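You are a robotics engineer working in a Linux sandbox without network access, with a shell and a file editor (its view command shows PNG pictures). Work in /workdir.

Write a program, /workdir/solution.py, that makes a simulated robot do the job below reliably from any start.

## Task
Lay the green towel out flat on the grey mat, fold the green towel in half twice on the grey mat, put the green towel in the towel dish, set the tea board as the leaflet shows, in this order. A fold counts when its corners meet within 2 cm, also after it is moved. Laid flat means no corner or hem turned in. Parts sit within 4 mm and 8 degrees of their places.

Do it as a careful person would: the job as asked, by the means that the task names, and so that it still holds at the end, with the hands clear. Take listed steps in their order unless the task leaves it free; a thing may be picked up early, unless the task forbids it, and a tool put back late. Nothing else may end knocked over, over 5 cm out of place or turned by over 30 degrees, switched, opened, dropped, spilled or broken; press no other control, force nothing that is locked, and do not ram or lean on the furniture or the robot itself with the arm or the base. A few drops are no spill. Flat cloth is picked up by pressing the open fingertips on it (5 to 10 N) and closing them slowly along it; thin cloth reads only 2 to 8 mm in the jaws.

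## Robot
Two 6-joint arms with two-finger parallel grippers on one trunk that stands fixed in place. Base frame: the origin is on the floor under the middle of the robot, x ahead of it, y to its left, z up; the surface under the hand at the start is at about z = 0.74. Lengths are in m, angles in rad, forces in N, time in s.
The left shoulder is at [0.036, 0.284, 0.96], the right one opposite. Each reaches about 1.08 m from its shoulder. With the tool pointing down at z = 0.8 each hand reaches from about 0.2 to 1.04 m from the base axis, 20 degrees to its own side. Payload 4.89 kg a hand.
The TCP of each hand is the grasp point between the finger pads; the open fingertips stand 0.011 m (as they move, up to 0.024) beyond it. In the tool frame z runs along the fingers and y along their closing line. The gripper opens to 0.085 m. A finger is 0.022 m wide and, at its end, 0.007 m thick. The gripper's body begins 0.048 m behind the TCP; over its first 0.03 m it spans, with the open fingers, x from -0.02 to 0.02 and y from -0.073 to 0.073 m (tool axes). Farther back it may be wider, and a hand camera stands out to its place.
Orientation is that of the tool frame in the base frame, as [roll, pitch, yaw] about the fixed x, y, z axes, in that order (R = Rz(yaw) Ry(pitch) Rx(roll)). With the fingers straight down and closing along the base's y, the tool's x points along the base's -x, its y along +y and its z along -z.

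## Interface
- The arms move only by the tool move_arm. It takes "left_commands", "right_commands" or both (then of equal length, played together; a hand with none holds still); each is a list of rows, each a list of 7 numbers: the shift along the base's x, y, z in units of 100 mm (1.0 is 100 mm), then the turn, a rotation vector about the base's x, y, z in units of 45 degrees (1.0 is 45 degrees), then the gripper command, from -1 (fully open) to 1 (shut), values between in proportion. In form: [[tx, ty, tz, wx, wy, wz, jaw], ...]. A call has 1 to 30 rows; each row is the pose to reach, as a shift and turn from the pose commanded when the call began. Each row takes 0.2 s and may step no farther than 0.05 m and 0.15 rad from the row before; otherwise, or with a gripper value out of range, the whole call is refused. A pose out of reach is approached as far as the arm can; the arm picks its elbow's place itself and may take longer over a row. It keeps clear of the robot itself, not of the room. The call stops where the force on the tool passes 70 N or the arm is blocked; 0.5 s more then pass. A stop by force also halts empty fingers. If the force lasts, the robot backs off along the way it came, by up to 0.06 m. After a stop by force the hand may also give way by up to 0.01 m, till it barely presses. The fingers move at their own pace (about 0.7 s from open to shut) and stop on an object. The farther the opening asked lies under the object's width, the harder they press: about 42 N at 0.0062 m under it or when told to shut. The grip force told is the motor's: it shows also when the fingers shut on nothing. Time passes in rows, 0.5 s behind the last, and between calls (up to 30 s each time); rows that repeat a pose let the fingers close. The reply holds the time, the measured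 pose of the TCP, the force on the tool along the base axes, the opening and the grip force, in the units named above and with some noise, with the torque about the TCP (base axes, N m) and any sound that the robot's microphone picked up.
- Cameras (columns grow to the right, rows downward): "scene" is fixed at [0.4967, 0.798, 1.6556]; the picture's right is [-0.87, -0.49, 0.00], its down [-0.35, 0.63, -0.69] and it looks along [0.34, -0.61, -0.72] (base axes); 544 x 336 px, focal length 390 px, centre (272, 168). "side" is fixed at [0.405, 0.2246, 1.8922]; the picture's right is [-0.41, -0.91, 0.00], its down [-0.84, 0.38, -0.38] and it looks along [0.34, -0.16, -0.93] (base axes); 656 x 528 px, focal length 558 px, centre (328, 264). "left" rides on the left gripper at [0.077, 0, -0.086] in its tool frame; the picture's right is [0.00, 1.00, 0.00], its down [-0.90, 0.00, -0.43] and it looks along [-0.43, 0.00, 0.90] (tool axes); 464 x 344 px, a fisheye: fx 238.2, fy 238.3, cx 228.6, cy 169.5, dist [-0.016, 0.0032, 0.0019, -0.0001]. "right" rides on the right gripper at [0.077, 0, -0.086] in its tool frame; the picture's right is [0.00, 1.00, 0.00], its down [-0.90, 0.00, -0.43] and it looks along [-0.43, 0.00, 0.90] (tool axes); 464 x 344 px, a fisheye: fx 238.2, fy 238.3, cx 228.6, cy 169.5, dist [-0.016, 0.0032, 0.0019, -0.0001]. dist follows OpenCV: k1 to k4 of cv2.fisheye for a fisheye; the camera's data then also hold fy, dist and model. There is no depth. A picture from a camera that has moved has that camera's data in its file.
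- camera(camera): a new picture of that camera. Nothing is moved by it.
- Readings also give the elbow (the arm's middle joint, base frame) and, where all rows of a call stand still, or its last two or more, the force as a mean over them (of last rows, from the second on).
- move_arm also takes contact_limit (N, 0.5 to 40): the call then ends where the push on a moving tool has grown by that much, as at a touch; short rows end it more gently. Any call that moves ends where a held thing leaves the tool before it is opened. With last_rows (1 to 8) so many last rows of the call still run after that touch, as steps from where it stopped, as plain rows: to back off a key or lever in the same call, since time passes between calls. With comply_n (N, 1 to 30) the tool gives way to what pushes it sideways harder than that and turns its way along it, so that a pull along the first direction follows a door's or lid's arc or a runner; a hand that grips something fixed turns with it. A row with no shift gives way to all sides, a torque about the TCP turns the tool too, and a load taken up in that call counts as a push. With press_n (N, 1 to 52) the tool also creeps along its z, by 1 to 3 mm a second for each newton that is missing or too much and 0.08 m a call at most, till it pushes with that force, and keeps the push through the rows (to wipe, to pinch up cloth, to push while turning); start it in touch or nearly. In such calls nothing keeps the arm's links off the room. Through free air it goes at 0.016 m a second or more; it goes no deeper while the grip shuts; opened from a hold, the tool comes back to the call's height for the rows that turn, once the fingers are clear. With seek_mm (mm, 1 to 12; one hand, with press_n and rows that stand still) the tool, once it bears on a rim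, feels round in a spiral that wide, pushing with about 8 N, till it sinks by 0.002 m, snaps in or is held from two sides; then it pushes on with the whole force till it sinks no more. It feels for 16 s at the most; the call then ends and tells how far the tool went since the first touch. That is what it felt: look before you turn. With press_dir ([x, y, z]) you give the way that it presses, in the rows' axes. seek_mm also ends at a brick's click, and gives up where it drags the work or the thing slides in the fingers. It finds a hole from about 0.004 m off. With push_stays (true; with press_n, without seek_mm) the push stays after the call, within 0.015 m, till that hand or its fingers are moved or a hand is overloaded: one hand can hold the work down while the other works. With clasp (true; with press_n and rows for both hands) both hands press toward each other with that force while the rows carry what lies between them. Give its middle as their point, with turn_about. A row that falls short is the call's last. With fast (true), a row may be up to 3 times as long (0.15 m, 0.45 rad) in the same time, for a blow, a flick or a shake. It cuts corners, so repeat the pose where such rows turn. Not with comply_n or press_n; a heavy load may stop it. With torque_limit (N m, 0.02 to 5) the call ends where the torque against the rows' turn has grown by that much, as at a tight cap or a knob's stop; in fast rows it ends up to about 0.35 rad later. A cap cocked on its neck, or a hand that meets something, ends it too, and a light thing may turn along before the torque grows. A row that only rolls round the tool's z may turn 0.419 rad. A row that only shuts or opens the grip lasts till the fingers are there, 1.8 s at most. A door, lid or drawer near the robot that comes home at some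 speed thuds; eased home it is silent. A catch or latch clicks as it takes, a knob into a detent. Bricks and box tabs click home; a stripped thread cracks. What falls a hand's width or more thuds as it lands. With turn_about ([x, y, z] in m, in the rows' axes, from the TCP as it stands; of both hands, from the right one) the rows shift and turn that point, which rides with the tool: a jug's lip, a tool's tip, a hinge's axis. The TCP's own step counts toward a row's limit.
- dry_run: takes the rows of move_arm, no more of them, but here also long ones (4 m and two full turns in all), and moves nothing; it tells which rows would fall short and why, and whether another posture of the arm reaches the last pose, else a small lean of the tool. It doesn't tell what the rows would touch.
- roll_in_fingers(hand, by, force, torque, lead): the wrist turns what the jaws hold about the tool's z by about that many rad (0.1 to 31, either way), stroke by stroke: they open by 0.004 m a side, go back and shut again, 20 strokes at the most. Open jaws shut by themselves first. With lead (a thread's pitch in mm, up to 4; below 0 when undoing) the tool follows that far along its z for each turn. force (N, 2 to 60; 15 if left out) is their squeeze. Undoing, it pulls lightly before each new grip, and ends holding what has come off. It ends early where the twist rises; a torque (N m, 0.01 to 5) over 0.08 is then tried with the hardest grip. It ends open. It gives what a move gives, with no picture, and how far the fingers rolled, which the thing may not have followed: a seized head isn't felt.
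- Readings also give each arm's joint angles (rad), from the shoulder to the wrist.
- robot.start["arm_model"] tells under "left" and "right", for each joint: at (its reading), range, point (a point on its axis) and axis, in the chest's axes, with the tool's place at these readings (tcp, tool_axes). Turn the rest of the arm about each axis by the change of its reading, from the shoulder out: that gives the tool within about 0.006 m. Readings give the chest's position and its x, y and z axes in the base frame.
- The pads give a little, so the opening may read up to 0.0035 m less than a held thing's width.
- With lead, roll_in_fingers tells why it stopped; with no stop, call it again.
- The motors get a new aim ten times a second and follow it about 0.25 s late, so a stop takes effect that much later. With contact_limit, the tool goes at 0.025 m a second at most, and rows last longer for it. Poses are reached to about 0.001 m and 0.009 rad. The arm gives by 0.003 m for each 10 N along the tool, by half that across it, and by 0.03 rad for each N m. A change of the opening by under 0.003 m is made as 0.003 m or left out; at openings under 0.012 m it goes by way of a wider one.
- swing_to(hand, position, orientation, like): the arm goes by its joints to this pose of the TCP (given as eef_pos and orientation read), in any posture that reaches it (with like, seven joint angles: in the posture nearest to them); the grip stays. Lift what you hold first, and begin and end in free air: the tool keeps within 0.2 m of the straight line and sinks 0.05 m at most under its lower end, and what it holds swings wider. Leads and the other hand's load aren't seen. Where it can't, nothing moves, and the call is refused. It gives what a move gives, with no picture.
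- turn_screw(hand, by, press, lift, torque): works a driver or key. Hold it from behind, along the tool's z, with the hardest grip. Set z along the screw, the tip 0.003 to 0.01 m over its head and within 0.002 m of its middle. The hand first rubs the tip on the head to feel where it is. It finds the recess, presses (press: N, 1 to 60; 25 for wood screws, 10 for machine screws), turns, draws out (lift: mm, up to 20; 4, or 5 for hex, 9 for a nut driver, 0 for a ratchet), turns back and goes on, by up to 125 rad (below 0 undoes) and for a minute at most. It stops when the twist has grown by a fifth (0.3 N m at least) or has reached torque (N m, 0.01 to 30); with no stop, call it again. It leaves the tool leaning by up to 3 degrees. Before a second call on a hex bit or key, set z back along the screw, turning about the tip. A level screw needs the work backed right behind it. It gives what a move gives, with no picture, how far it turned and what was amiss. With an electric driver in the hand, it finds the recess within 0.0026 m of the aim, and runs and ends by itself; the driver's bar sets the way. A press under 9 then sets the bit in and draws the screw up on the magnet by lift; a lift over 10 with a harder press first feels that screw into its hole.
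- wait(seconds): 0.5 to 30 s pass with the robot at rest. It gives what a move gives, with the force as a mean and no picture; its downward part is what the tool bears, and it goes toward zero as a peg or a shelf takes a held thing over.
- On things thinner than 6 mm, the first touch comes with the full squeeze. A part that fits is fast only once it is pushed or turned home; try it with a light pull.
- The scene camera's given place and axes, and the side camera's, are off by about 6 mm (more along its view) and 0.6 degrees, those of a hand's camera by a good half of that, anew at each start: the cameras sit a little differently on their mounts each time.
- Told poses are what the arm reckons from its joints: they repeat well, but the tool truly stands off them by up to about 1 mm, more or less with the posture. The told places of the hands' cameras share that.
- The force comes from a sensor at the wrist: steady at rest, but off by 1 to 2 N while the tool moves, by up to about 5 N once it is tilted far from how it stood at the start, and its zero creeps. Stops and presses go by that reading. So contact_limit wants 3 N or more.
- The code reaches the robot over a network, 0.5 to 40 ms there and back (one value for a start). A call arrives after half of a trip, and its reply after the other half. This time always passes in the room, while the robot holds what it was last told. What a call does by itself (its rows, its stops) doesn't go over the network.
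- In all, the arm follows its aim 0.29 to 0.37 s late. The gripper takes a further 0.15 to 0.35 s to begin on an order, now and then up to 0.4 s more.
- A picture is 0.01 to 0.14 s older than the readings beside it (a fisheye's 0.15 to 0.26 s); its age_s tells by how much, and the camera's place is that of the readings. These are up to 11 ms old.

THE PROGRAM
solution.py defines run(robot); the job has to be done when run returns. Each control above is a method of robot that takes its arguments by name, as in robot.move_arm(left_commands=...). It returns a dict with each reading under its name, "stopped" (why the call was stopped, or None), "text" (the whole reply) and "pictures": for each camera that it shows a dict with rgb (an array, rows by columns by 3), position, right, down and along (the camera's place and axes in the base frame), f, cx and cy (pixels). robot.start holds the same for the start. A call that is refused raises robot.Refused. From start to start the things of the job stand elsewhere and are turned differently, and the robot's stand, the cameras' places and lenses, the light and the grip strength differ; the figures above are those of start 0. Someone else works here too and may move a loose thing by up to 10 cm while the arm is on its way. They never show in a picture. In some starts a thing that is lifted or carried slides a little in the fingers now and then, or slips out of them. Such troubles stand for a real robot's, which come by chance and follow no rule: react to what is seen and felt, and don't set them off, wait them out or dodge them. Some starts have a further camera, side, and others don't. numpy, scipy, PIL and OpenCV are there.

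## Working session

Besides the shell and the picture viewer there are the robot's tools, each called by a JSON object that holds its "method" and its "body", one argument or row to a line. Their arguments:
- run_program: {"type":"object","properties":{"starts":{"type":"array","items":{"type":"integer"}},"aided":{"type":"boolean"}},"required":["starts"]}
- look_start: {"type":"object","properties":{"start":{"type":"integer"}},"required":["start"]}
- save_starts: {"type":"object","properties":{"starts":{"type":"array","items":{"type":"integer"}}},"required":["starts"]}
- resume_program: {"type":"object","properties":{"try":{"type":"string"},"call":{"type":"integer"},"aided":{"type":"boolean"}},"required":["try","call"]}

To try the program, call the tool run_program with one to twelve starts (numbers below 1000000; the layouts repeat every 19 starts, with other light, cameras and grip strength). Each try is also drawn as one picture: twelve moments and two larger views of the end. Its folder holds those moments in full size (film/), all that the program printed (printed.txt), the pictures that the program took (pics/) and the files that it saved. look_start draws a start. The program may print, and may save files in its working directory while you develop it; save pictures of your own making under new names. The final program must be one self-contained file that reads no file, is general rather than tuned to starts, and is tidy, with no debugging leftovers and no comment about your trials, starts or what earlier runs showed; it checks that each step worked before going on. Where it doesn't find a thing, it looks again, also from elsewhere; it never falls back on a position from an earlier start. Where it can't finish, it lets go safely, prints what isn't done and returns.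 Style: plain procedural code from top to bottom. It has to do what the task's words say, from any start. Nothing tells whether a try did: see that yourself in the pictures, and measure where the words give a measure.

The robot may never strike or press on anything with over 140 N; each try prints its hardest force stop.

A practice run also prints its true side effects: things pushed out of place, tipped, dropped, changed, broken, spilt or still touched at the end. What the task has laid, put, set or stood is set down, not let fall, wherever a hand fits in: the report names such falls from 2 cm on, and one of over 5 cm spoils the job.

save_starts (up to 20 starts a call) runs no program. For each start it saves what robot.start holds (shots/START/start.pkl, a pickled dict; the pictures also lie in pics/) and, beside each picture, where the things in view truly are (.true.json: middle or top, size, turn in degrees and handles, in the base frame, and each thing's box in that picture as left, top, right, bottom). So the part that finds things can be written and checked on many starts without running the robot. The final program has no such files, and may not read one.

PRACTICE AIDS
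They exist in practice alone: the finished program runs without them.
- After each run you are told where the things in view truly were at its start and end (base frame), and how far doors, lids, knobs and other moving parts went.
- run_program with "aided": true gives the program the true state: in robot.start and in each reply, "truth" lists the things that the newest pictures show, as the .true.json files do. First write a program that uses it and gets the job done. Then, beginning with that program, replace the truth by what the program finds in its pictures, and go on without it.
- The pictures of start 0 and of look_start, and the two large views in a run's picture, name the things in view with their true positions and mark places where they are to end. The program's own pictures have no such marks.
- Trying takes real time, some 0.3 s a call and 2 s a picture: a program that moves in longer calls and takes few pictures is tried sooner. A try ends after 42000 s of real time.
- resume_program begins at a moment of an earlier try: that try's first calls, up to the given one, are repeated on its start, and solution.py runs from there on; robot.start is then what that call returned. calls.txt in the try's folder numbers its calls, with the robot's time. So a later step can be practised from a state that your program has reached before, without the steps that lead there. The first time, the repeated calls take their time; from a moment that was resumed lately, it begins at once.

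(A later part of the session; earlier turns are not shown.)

```bash
cd /workdir; ls; wc -l dev/*.py; cat mk.sh lg.sh
```

```text
__pycache__
dev
lg.sh
mk.sh
montage.py
pics
runs
shots
solution.py
start0
v
  194 dev/cl.py
  108 dev/dbg.py
   27 dev/e1.py
   60 dev/e2.py
   20 dev/e3.py
   11 dev/e4.py
   75 dev/e5.py
   37 dev/e6.py
   16 dev/e7.py
   26 dev/e8.py
   50 dev/fake.py
  149 dev/lib.py
   49 dev/off.py
   32 dev/px.py
   55 dev/see.py
   15 dev/stub.py
  924 total
#!/bin/bash
cd /workdir; cat dev/lib.py dev/see.py dev/dbg.py "$@" > solution.py; python3 -m py_compile solution.py
#!/bin/bash
# lg.sh run "starts" pattern : compact log lines
for s in $2; do echo "== $s"; grep -E "$3" /workdir/runs/$1_start$s/log.txt | sed -E 's/F\[[^]]*\]//g; s/ wall=[0-9]+//; s/([0-9]\.[0-9]{3})[0-9]+(,|\])/\1\2/g; s/  +/ /g; s/0\./\./g' | cut -c1-${4:-170}; done
```

```bash
cd /workdir; cat dev/lib.py dev/see.py
```

```text
import numpy as np
import cv2
from scipy.spatial.transform import Rotation as Rot

HANDS = ("left", "right")
DOWN = np.diag([-1.0, 1.0, -1.0])
S = {}


def unit(v):
    v = np.asarray(v, float)
    return v / (np.linalg.norm(v) + 1e-12)


def turn(axis, angle):
    return Rot.from_rotvec(unit(axis) * angle).as_matrix()


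def tool(yaw=0.0, lean=0.0, toward=0.0):
    """Fingers down, turned by yaw, then leaned so that they point toward that heading."""
    return turn([np.sin(toward), -np.cos(toward), 0], lean) @ turn([0, 0, 1], yaw) @ DOWN


def begin(robot):
    S.update(robot=robot, now=robot.start, jaw={})
    for h in HANDS:
        w = robot.start[h + "_gripper_width"]
        S["jaw"][h] = 0.0 if w < 0.015 else w


def pose(h):
    r = S["now"]
    return np.array(r[h + "_eef_pos"]), Rot.from_euler("xyz", r[h + "_orientation"]).as_matrix()


def note(r):
    S["now"] = r
    return r


def rows_for(h, path):
    p0, R0 = pose(h)
    return [[*((p - p0) / 0.1), *(Rot.from_matrix(R @ R0.T).as_rotvec() / (np.pi / 4)),
             float(np.clip(1 - 2 * w / 0.085, -1, 1))] for p, R, w in path]


def move(left=None, right=None, step=0.04, spin=0.14, hold=0, **opts):
    """Each hand gets a list of waypoints (p, R, opening); None entries keep the last."""
    goals = {h: g for h, g in (("left", left), ("right", right)) if g is not None}
    goals = {h: (g if isinstance(g, list) else [g]) for h, g in goals.items()}
    last = {h: (*pose(h), S["jaw"][h]) for h in goals}
    paths = {h: [] for h in goals}
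    for k in range(max(map(len, goals.values()))):
        nxt, n = {}, 1
        for h, g in goals.items():
            w = tuple(g[min(k, len(g) - 1)]) + (None,) * 3
            nxt[h] = tuple(last[h][i] if w[i] is None else w[i] for i in range(3))
            n = max(n, np.linalg.norm(nxt[h][0] - last[h][0]) / step,
                    Rot.from_matrix(nxt[h][1] @ last[h][1].T).magnitude() / spin)
        n = int(np.ceil(n))
        for h in goals:
            (a, A, u), (b, B, v) = last[h], nxt[h]
            rv = Rot.from_matrix(B @ A.T).as_rotvec()
            paths[h] += [(a + (np.asarray(b) - a) * t, Rot.from_rotvec(rv * t).as_matrix() @ A, u + (v - u) * t)
                         for t in np.arange(1, n + 1) / n]
            last[h] = (np.asarray(b, float), B, v)
    for h in goals:
        paths[h] += [paths[h][-1]] * hold
    for h in goals:
        for p, R, _ in paths[h]:
            if not feasible(h, p, R, 0.0):
                log("INFEASIBLE", h, p.round(3), {k: np.round(v, 3).tolist() for k, v in links(h, p, R).items() if k not in ("elbow", "across")})
                raise RuntimeError("infeasible path")
    total = len(paths[h])
    for i in range(0, total, 30):
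        r = note(S["robot"].move_arm(**{h + "_commands": rows_for(h, paths[h][i:i + 30]) for h in goals}, **opts))
        for h in goals:
            S["jaw"][h] = paths[h][i:i + 30][-1][2]
        if r["stopped"]:
            break
        if "out of reach" in r["text"]:
            say("SHORT")
            raise RuntimeError("short")
    return r


def go(h, *way, **opts):
    return move(**{h: list(way)}, **opts)


def shot(cam):
    return S["robot"].camera(camera=cam)["pictures"][cam]


def axes(pic):
    return np.array([pic["right"], pic["down"], pic["along"]], float)


def project(pic, P):
    q = (np.asarray(P, float) - pic["position"]) @ axes(pic).T
    if "dist" not in pic:
        return q[..., :2] / np.maximum(q[..., 2:], 1e-6) * pic["f"] + [pic["cx"], pic["cy"]]
    r = np.hypot(q[..., 0], q[..., 1]) + 1e-12
    t = np.arctan2(r, q[..., 2])
    d = t * (1 + sum(k * t ** (2 * i + 2) for i, k in enumerate(pic["dist"]))) / r
    return q[..., :2] * d[..., None] * [pic["f"], pic["fy"]] + [pic["cx"], pic["cy"]]


def rays(pic, uv):
    m = (np.asarray(uv, float) - [pic["cx"], pic["cy"]]) / [pic["f"], pic.get("fy", pic["f"])]
    if "dist" not in pic:
        q = np.concatenate([m, np.ones_like(m[..., :1])], -1)
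    else:
        d = np.linalg.norm(m, axis=-1, keepdims=True) + 1e-12
        t = d
        for _ in range(5):
            t = d / (1 + sum(k * t ** (2 * i + 2) for i, k in enumerate(pic["dist"])))
        q = np.concatenate([m / d * np.sin(t), np.cos(t)], -1)
    q = q @ axes(pic)
    return q / np.linalg.norm(q, axis=-1, keepdims=True)


def on_plane(pic, uv, z):
    d = rays(pic, uv)
    return pic["position"] + d * ((z - pic["position"][2]) / d[..., 2:])


def links(h, p, R):
    """Elbow, forearm end and wrist centre for a tool pose, the reach to spare and the last joint's turn."""
    model = S["robot"].start["arm_model"][h]
    base = np.array(model["point"][0]) + S["robot"].start["chest position"]
    side = 1.0 if h == "right" else -1.0
    wrist = p - 0.242 * R[:, 2]
    d = wrist - base
    a = np.arctan2(d[1], d[0]) - side * np.arcsin(min(1.0, 0.134 / np.hypot(d[0], d[1])))
    out, across = np.array([np.cos(a), np.sin(a), 0]), np.array([-np.sin(a), np.cos(a), 0])
    u = unit(np.cross(R[:, 2], across))
    end = wrist - 0.1 * u - side * 0.134 * across
    r, z = (end - base) @ out, (end - base)[2]
    far = np.hypot(r, z)
    rise = np.arctan2(z, r) + np.arccos(np.clip((far ** 2 + 0.425 ** 2 - 0.392 ** 2) / (0.85 * far), -1, 1))
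    elbow = base + 0.425 * (np.cos(rise) * out + [0, 0, np.sin(rise)])
    return dict(elbow=elbow, end=end, wrist=wrist, across=side * across, spare=0.817 - far,
                roll=np.arctan2(-R[:, 1] @ -u * -1, -R[:, 0] @ u), skew=abs(R[:, 2] @ across))


def feasible(h, p, R, spare=0.015):
    k = links(h, p, R)
    return k["spare"] > spare and k["skew"] < 0.93 and abs(k["roll"]) < 3.0 and all(k[j][2] > 0.872 or k[j][0] < 0.47 for j in ("end", "wrist"))


def plan_view(pic, centre, half, z, res=0.001):
    """The picture laid onto the plane z: columns run along x and rows along y, from centre - half."""
    ticks = np.arange(-half, half, res)
    X, Y = np.meshgrid(centre[0] + ticks, centre[1] + ticks)
    uv = project(pic, np.stack([X, Y, np.full_like(X, z)], -1)).astype(np.float32)
    return cv2.remap(pic["rgb"].astype(np.float32), uv[..., 0], uv[..., 1], cv2.INTER_LINEAR)


def greenness(rgb):
    r, g, b = np.moveaxis(np.asarray(rgb, np.float32), -1, 0)
    return np.minimum(g - r, g - b) / (g + r + 8)


def outline(pic, centre, z=0.742, half=0.33):
    """The towel's outline on the table as points 1 mm apart, anticlockwise."""
    mask = greenness(cv2.GaussianBlur(plan_view(pic, centre, half, z), (0, 0), 1.2)) > 0.015
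    mask = cv2.morphologyEx(mask.astype(np.uint8), cv2.MORPH_OPEN, np.ones((3, 3)))
    found = cv2.findContours(mask, cv2.RETR_EXTERNAL, cv2.CHAIN_APPROX_NONE)[0]
    c = max(found, key=cv2.contourArea)[:, 0].astype(float)
    if cv2.contourArea(c.astype(np.float32), True) < 0:
        c = c[::-1]
    c = np.mean([np.roll(c, k, 0) for k in range(-2, 3)], 0)
    s = np.r_[0, np.cumsum(np.linalg.norm(np.roll(c, -1, 0) - c, axis=1))]
    c = np.stack([np.interp(np.arange(0, s[-1]), s[:-1], c[:, k], period=s[-1]) for k in (0, 1)], 1)
    return c * 0.001 + np.asarray(centre)[:2] - half


def line(points):
    """Middle, direction (first to last point) and scatter of a straight line through the points."""
    m = points.mean(0)
    d = np.linalg.svd(points - m, full_matrices=False)[2][0]
    d = d * np.sign(d @ (points[-1] - points[0]))
    return m, d, np.abs((points - m) @ [-d[1], d[0]]).max()


def meet(a, b):
    t = np.linalg.solve(np.c_[a[1], -b[1]], b[0] - a[0])
    return a[0] + a[1] * t[0]


def vertices(rim, arm=45):
    """Outward corners of an outline: place, index, the directions of both sides away from it, and the angle."""
    a, b = rim - np.roll(rim, 14, 0), np.roll(rim, -14, 0) - rim
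    bend = np.arctan2(a[:, 0] * b[:, 1] - a[:, 1] * b[:, 0], (a * b).sum(1))
    peak = np.max([np.roll(bend, k) for k in range(-14, 15)], 0)
    out = []
    for i in np.flatnonzero((bend == peak) & (bend > 0.5)):
        before, after = (line(rim[(i + k * np.arange(8, arm)) % len(rim)]) for k in (-1, 1))
        angle = np.arccos(np.clip(before[1] @ after[1], -1, 1))
        p = meet(before, after) if 0.3 < angle < 2.6 else rim[i]
        out.append(dict(p=p, i=i, before=before[1], after=after[1], angle=angle,
                        blunt=np.linalg.norm(p - rim[i]), rough=max(before[2], after[2])))
    return out
```

```bash
cd /workdir; cat dev/dbg.py dev/cl.py
```

```text
import pickle as _pk, time as _time
_N = [0]
_T0 = _time.time()
def log(*a):
    with open("log.txt", "a") as f: print(*a, file=f)

def keep(name, obj):
    _N[0] += 1
    _pk.dump(obj, open(f"k{_N[0]:03d}_{name}.pkl", "wb"))

def truth(name, r=None):
    r = r or S["now"]
    return [x for x in (r.get("truth") or []) if x["name"] == name]

def snap(cam, name=""):
    r = S["robot"].camera(camera=cam)
    p = dict(r["pictures"][cam]); p["truth"] = r.get("truth"); p["tcp"] = {h: pose(h) for h in HANDS}
    keep(cam + "_" + name, p)
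    t = truth("green towel", r)
    if t:
        log("   towel", name, "open", t[0].get("lies_open"), "own", t[0].get("own_corners"), "top", t[0].get("top_z"))
        S["own"] = np.array(t[0]["own_corners"])
    return p

def own():
    t = truth("green towel")
    if not t:
        for cam in ("side", "scene", "left", "right"):
            t = truth("green towel", S["robot"].camera(camera=cam))
            if t: break
    return np.array(t[0]["own_corners"])

def say(tag, r=None):
    r = r or S["now"]
    extra = [l for l in r["text"].split("\n") if not l.startswith(("left_", "right_", "time_s", "chest", "stopped")) and "joints allow" not in l]
    log(tag, "t=%.1f" % r["time_s"], "wall=%.0f" % (_time.time() - _T0), (r["stopped"] or "")[:60], *[f"| {h[0]} {r[h+'_eef_pos']} F{r[h+'_wrist_force']} w={r[h+'_gripper_width']}" for h in HANDS], *extra)

def V(*a): return np.array(a, float)
def flat(a): return V(np.cos(a), np.sin(a), 0)
def heading(h, p):
    d = V(p[0] - 0.06, p[1] - (0.42 if h == "left" else -0.42))
    return np.arctan2(d[1], d[0]) + (1 if h == "left" else -1) * np.arcsin(0.134 / np.linalg.norm(d))
def point(head, lean, roll=0.0):
    return tool(head, lean, head) @ turn([0, 0, 1], roll)
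def tip_len(w):
    return 0.024 - 0.05715 * (1 - np.sqrt(1 - ((w / 2 - 0.0054) / 0.05715) ** 2))
def over(xy, R, w, z=0.741):
    """TCP at which the fingertips just touch the surface at xy."""
    low = R[:, 2] * tip_len(w) + R[:, 0] * 0.011 * np.clip(-R[2, 0] * 10, -1, 1)
    return V(xy[0], xy[1], z) - low
def pinch(h, xy, R, w=0.045, force=7, z=0.743):
    p = over(xy, R, w, z)
    go(h, (p + [0, 0, 0.05], R, w), (p + [0, 0, 0.004],), step=0.045)
    go(h, (None,), hold=3, press_n=force, press_dir=[0, 0, -1]); say("pressed")
    go(h, *[(None, None, w * (1 - t)) for t in np.arange(1, 7) / 6], hold=1, press_n=force, press_dir=[0, 0, -1]); say("pinched")
def need_lean(h, xy, head, z=0.76, spare=0.025):
    for lean in np.arange(0, 1.3, 0.05):
        if links(h, V(xy[0], xy[1], z), point(head, lean))["spare"] > spare: break
    return lean
def survey(my, name, x=0.73):
    p = pose("left")[0]
    go("left", (V(min(p[0], 0.9), p[1], max(0.86, p[2])),), (V(x, my, 1.09), point(0, 0.12), 0.085), step=0.048, hold=1)
    return snap("left", name)
def take_heap():
    c = np.array(truth("green towel")[0]["centre"])
    my = S["my"] = truth("grey mat")[0]["top"][1]
    R = tool(-0.3, 0.45, -0.7)
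    z = R[:, 2]
    g = V(c[0], c[1], 0.77)
    p, _ = pose("right")
    move(right=[(V(p[0], p[1], max(p[2], 1.1)),), (V(0.8, c[1], 1.05), R, 0.06), (g - 0.06 * z, R), (g,)],
         left=[(V(0.5, my + 0.05, 1.12), point(-0.2, 0.8))], step=0.048)
    go("right", (None, None, 0.0)); say("shut")
    return my
def hand_over(my):
    p, _ = pose("right")
    G = V(0.74, my - 0.22, 1.30)
    move(right=[(p + [-0.03, 0.02, 0.25],), (V(0.8, my - 0.45, 1.2), point(0.3, 0.9)), (G, point(heading("right", G), 1.35))],
         left=[(V(0.58, my - 0.12, 1.08), point(-0.3, 1.4), 0.07)], step=0.048, hold=3); say("carried")
    snap("left", "bell")
    T = S["own"][np.argmin(S["own"][:, 2])]
    Rl = point(-0.3, 1.9)
    t = T + [0, 0, 0.008]
    go("left", (t - 0.08 * Rl[:, 2], Rl), (t,))
    go("left", (None, None, 0.0)); say("corner")
    H = V(0.74, my - 0.10, 1.24)
    d = np.linalg.norm(pose("right")[0] - pose("left")[0])
    move(left=[(H, point(-0.3, 1.2))], right=[(H + 0.8 * d * V(0.3, -0.95, 0), point(0.5, 1.2))])
    go("right", (None, None, 0.085))
    return H

def which():
    sig = {0:0.5228,1:0.5703,2:0.6114,3:0.6881,4:0.6177,5:0.5573,6:0.5538,7:0.6676,8:0.5516,9:0.6831,10:0.5944,11:0.6646,12:0.6473,13:0.6341,14:0.5341,15:0.5735,16:0.5489,17:0.6543,18:0.5749}
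    return min(sig, key=lambda k: abs(sig[k] - S["robot"].start["left_eef_pos"][0]))
def reach(h, p, yaw, most=1.3, spare=None, toward=None):
    spare = spare or (0.02 if h == 'right' else 0.06)
    toward = heading(h, p) + (0.13 if h == "right" else -0.13) if toward is None else toward
    for lean in np.arange(0, most, 0.03):
        R = tool(yaw, lean, toward)
        if links(h, p, R)["spare"] > spare: break
    return R
def stretch(most=0.07):
    a, b = pose("left")[0], pose("right")[0]
    u = unit(a - b)
    move(left=[(a + u * most,)], contact_limit=3.5, step=0.02); say("stretched")
    d = np.linalg.norm(pose("left")[0] - pose("right")[0]); log("span", d)
    return d

UP = V(0, 0, 1)
def frame(d, n, lam):
    t = V(-np.sin(lam), 0, -np.cos(lam))
    return np.c_[d, n, np.cross(d, n)] @ np.c_[t, [0, 1, 0], np.cross(t, [0, 1, 0])].T
def slerp(A, B, t):
    return Rot.from_rotvec(Rot.from_matrix(B @ A.T).as_rotvec() * t).as_matrix() @ A
def lowest(cam, name):
    snap(cam, name)
    return S["own"][np.argmin(S["own"][:, 2])]
def X3(p, z=0.0): return V(p[0], p[1], z)

def air_diagonal(my):
    p, _ = pose("right")
    G = V(0.74, my - 0.22, 1.30)
    move(right=[(p + [-0.03, 0.02, 0.25],), (V(0.8, my - 0.45, 1.2), point(0.3, 0.9)), (G, point(heading("right", G), 1.35))],
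         left=[(V(0.58, my - 0.12, 1.08), point(-0.3, 1.4), 0.07)], step=0.048, hold=3); say("carried")
    Rl = point(-0.3, 2.0)
    for k in range(3):
        t = lowest("left", "bell") + [0, 0, 0.008 + 0.003 * k]
        go("left", (t - 0.08 * Rl[:, 2], Rl, 0.07), (t,))
        go("left", (None, None, 0.0)); say("corner")
        if S["now"]["left_gripper_width"] > 0.0006: break
        snap("left", "missed")
        go("left", (None, None, 0.07), (t - 0.1 * Rl[:, 2],), hold=2)
    H = V(0.74, my - 0.06, 1.24)
    d = np.linalg.norm(pose("right")[0] - pose("left")[0])
    move(left=[(H, point(-0.3, 1.5, 1.4))], right=[(H + 0.85 * d * V(0.15, -0.99, 0), point(0.5, 1.2))])
    go("right", (None, None, 0.085))
    H = V(0.68, 0.6 * my + 0.01, 1.50)
    pr = pose("right")[0]
    hd = 0.55
    move(right=[(pr - 0.10 * pose("right")[1][:, 2] - [0, 0.03, 0],), (V(H[0], H[1], 1.08) - 0.2 * flat(hd), point(hd, 1.5), 0.07)],
         left=[(H * [1, 1, 0] + [0, 0.04, 1.3], point(0.0, 1.2, 2.5)), (H, point(0.25, 1.14, 2.85))], hold=3, step=0.048); say("hang")
    Rr = point(hd, 1.7)
    for k in range(3):
        t = lowest("right", "hang") + [0, 0, 0.008 + 0.003 * k]
        go("right", (t - 0.08 * flat(hd), Rr, 0.07), (t,))
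        go("right", (None, None, 0.0)); say("second corner")
        if S["now"]["right_gripper_width"] > 0.0006: break
        snap("right", "missed")
        go("right", (None, None, 0.07), (t - 0.1 * flat(hd),), hold=2)

def lay_triangle(my):
    (pl, Rl), (pr, Rr) = pose("left"), pose("right")
    d = np.linalg.norm(pl - pr) - 0.01
    e, fwd = flat(1.36), flat(1.36 - np.pi / 2)
    A = V(0.61, my - 0.22, 0.80)
    def both(a, pitch, d, rise=0.0):
        n = -UP * np.cos(pitch) - fwd * np.sin(pitch)
        return (a + e * d + [0, 0, rise], frame(-e, -n, 1.75)), (a, frame(e, n, 1.7))
    a0 = A + fwd * 0.24 + [0, 0, 0.26]
    l0, r0 = both(a0, 0.15, d)
    ways = dict(left=[], right=[])
    e0 = unit(pl - pr)
    for t in (0.25, 0.5, 0.75, 1.0):
        mid = (pl + pr) / 2 * (1 - t) + (l0[0] + r0[0]) / 2 * t
        u = unit(e0 * (1 - t) + e * t)
        ways["left"].append((mid + u * d / 2, slerp(Rl, l0[1], t)))
        ways["right"].append((mid - u * d / 2, slerp(Rr, r0[1], t)))
    move(**ways, step=0.045)
    d += 0.02
    way = [both(A + fwd * s + [0, 0, z], pitch, d, rise) for s, z, pitch, rise in ((0.24, 0.19, 0.35, 0), (0.17, 0.13, 0.55, 0), (0.02, 0.01, 0.85, 0.03), (0, 0, 0.85, 0.04))]
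    move(left=[w[0] for w in way], right=[w[1] for w in way], step=0.03); say("triangle")
    p, R = pose("left")
    go("left", (p - 0.03 * e,), (None, None, 0.05), (None,), (None,), (p - 0.05 * R[:, 2] + [0, 0, 0.06],))
    return A, e, fwd

def lean_for(h, p, yaw, toward, spare=0.02):
    for lean in np.arange(0, 0.8, 0.03):
        R = tool(yaw, lean, toward)
        if links(h, p, R)["spare"] > spare: break
    return R

def angle(v): return np.arctan2(v[1], v[0])
def wrap(a): return (a + np.pi) % (2 * np.pi) - np.pi

def across(h, p, t, tilt=0.0, least=0.0, spare=0.02, yaw=None):
    """Tool closing along t, leaned about that line as far as reach needs; tilt > 0 points the fingers back against t."""
    out = heading(h, p)
    along = angle(t) + np.pi / 2 * (1 if np.cos(angle(t) + np.pi / 2 - out) > 0 else -1)
    yaw = along if yaw is None else angle(t) + yaw
    for extra in np.arange(0, 1.0, 0.05):
        for lean in np.arange(least, 0.62, 0.03):
            R = turn(np.cross(UP, t), tilt - extra * np.sign(t @ flat(out))) @ tool(yaw, lean, along)
            if links(h, p, R)["spare"] > spare: return R
    return R

def nip(jobs, w, still=1.0, force=7):
    """jobs: hand -> (xy of the inner pad's face, unit vector pointing off the cloth, R)."""
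    for k in range(3):
        at = {h: over(X3(q) + out * w / 2, R, w, 0.744) for h, (q, out, R) in jobs.items()}
        move(**{h: [(at[h] + [0, 0, 0.05 if k == 0 else 0.02], jobs[h][2], w), (at[h] + [0, 0, 0.003],)] for h in jobs}, step=0.045)
        move(**{h: [(None,)] for h in jobs}, hold=2, press_n=force, press_dir=[0, 0, -1]); say("pressed")
        for h in jobs: snap(h, "pressed")
        move(**{h: [(pose(h)[0] - jobs[h][1] * still * w / 2 * t, None, w * (1 - t)) for t in np.arange(1, 9) / 8] for h in jobs}, hold=2, press_n=force, press_dir=[0, 0, -1]); say("pinched")
        move(**{h: [(pose(h)[0] + [0, 0, 0.02],)] for h in jobs}); say("lifted")
        for h in jobs: snap(h, "lifted")
        jobs = {h: (j[0] - j[1] * 0.004, j[1], j[2]) for h, j in jobs.items() if S["now"][h + "_gripper_width"] < 0.0008}
        if not jobs: return
        w += 0.006

def unnip(jobs, w, force=4):
    move(**{h: [(None,)] for h in jobs}, hold=2, press_n=force, press_dir=[0, 0, -1]); say("set down")
    move(**{h: [(pose(h)[0] + jobs[h] * w / 2 * t, None, w * t) for t in np.arange(1, 9) / 8] for h in jobs}, hold=2, press_n=force, press_dir=[0, 0, -1]); say("opened")

SIDE = 0.317
def lay_sheet(my, w, a):
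    e, fwd = flat(1.36), flat(1.36 - np.pi / 2)
    pic = survey(my, "triangle")
    vs = vertices(outline(pic, (0.81, my)))
    B = max(vs, key=lambda v: v["p"] @ fwd[:2])
    u = -X3(B["before"])
    side = np.cross(UP, u)
    q = X3(B["p"]) - u * 0.014 + side * a
    nip({"left": (q, -side, across("left", X3(q, 0.76), side))}, w)
    y = my - 0.155 - 0.4 * max(0, my - 0.37)
    xe = 0.95
    while not feasible("right", V(xe, y, 0.785), point(0.75, 0.76, -np.pi / 2), 0.012): xe -= 0.005
    def both(x, z, d):
        pr, pl = V(x, y, z + 0.015), V(x - 0.015, y + d, z)
        return (pl, tool(np.pi / 2, 0.0 if x < 0.8 else 0.1, 0)), (pr, point(0.75, 0.76 + 2 * max(0, z - 0.8), -np.pi / 2 - 2 * max(0, z - 0.8)))
    d = min(0.285, np.linalg.norm((pose("left")[0] - pose("right")[0])[:2]) - 0.005)
    l0, r0 = both(0.49, 1.03, d)
    move(left=[(pose("left")[0] + [0, 0, 0.25],), l0], right=[(pose("right")[0] + [0, 0, 0.23],), r0])
    stretch(0.04)
    d = (pose("left")[0] - pose("right")[0])[1] - 0.006
    snap("side", "sheet")
    way = [both(x, z, d) for x, z in ((0.5, 0.96), (0.66, 0.88), (0.76, 0.80), (xe - 0.02, 0.772), (xe, 0.77))]
    move(left=[w[0] for w in way], right=[w[1] for w in way], step=0.03); say("laid")
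    p, R = pose("right")
    go("right", (None, None, 0.025), (None,), (None,), (p - 0.05 * R[:, 2] + [0, 0, 0.005],), (V(0.62, my - 0.33, 0.98), point(0.8, 0.4, -0.8)))
    unnip({"left": flat(0)}, w)
    return survey(my, "flat")

def box(rim):
    """Corners of the outline's bounding rectangle: near-right, far-right, far-left, near-left."""
    c = cv2.boxPoints(cv2.minAreaRect((rim * 1000).astype(np.float32))).astype(float) / 1000
    m = c.mean(0)
    return np.array([X3(c[np.argmax((c - m) @ d)]) for d in ([-1, -1], [1, -1], [1, 1], [-1, 1])])

def slide(my, pic, goal):
    c = box(outline(pic, (0.81, my)))
    t = unit(c[1] + c[2] - c[0] - c[3])
    a = (c[1] + c[2]) / 2 - 0.025 * t
    b = X3(goal) + V(SIDE / 2 - 0.025, 0, 0)
    log("slide", a, b, angle(t))
    if np.linalg.norm(a - b) < 0.015 and abs(angle(t)) < 0.06: return pic
    R0, R1 = (tool(yaw, 0.1, 0) for yaw in (angle(t), 0))
    go("left", (over(a, R0, 0.085, 0.79), R0, 0.085), (over(a, R0, 0.085, 0.745),))
    go("left", (None,), hold=2, press_n=4, press_dir=[0, 0, -1])
    go("left", (pose("left")[0] + b - a, R1), step=0.012, hold=1, press_n=4, press_dir=[0, 0, -1]); say("slid")
    return survey(my, "slid")

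def fold(my, corners, ends, w, a, tilt, name, least=0.0, short=1.0):
    """corners, ends: hand -> corner to take, and where the corner opposite it is to lie."""
    inward = {"right": unit(corners["left"] - corners["right"]), "left": unit(corners["right"] - corners["left"])}
    across_end = unit(ends["left"] - ends["right"])
    sign = 1 if name == "one" else -1
    t0, t = (sign * np.cross(v, UP) for v in (inward["right"], across_end))
    span = np.linalg.norm(corners["left"] - corners["right"]) - 0.032
    yaws = {"one": {"left": np.pi / 2, "right": np.pi / 2}, "two": {"left": -np.pi / 2, "right": -np.pi / 2}}[name]
    q = {h: corners[h] + inward[h] * 0.016 + t0 * a for h in HANDS}
    low = {"left": 0.0, "right": least}
    nip({h: (q[h], -t0, across(h, X3(q[h], 0.76), t0, yaw=yaws[h], least=low[h])) for h in HANDS}, w)
    def path(mid, u, way):
        tt = sign * np.cross(u, UP)
        out = {}
        for h, k in (("left", 0.5), ("right", -0.5)):
            out[h] = []
            for s, z, tl in way:
                tip = X3(mid + u * k * span + tt * s, 0.742 + z)
                R = across(h, tip + [0, 0, 0.02], tt, tl, yaw=yaws[h], least=low[h])
                out[h].append((tip - 0.024 * R[:, 2], R))
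        return out
    mid = (ends["left"] + ends["right"]) / 2
    free = SIDE - a
    here = ((q["left"] + q["right"]) / 2 - mid) @ t
    drag = [(here * 0.5 - 0.5 * (free - 0.008), 0.04, 0), (-free + 0.008, 0.05, 0)] if here > -free + 0.01 else []
    move(**path(mid, across_end, drag + [(-0.215, 0.085, 0), (-0.15, 0.105, 0.3 * tilt)]), step=0.03, hold=1); say("top")
    snap("right", name + "_top"); snap("side", name + "_top")
    snap("left", name + "_top")
    o = S["own"][np.argsort(S["own"][:, 2])[:2]]
    if name == "one":
        mid = X3(o.mean(0)); u = unit(X3(o[0] - o[1])); u *= np.sign(u @ across_end)
    else:
        u = across_end; mid = X3(o.mean(0)) - u * (span + 0.032) / 2
    log("target", mid, u)
    move(**path(mid, u, [(-0.09, 0.06, 0.7 * tilt), (-a * short - 0.01, 0.02, tilt), (-a * short, 0.008, tilt)]), step=0.025, hold=1); say("placed")
    for h in HANDS: snap(h, name + "_placed")
    move(**{h: [(pose(h)[0] + [0, 0, 0.003 + 0.02 * abs(pose(h)[1][2, 1])], None, 0.04)] for h in HANDS}, hold=4)
    for h in HANDS: snap(h, name + "_opened")
    move(left=[(pose("left")[0] + t * 0.01 + [0, 0, 0.05],)] * 2, right=[(pose("right")[0] + t * 0.01 + [-0.01, -0.01, 0.05],), (V(0.55, my - 0.33, 0.98), point(0.8, 0.3))])
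    return survey(my, name, 0.68)
```

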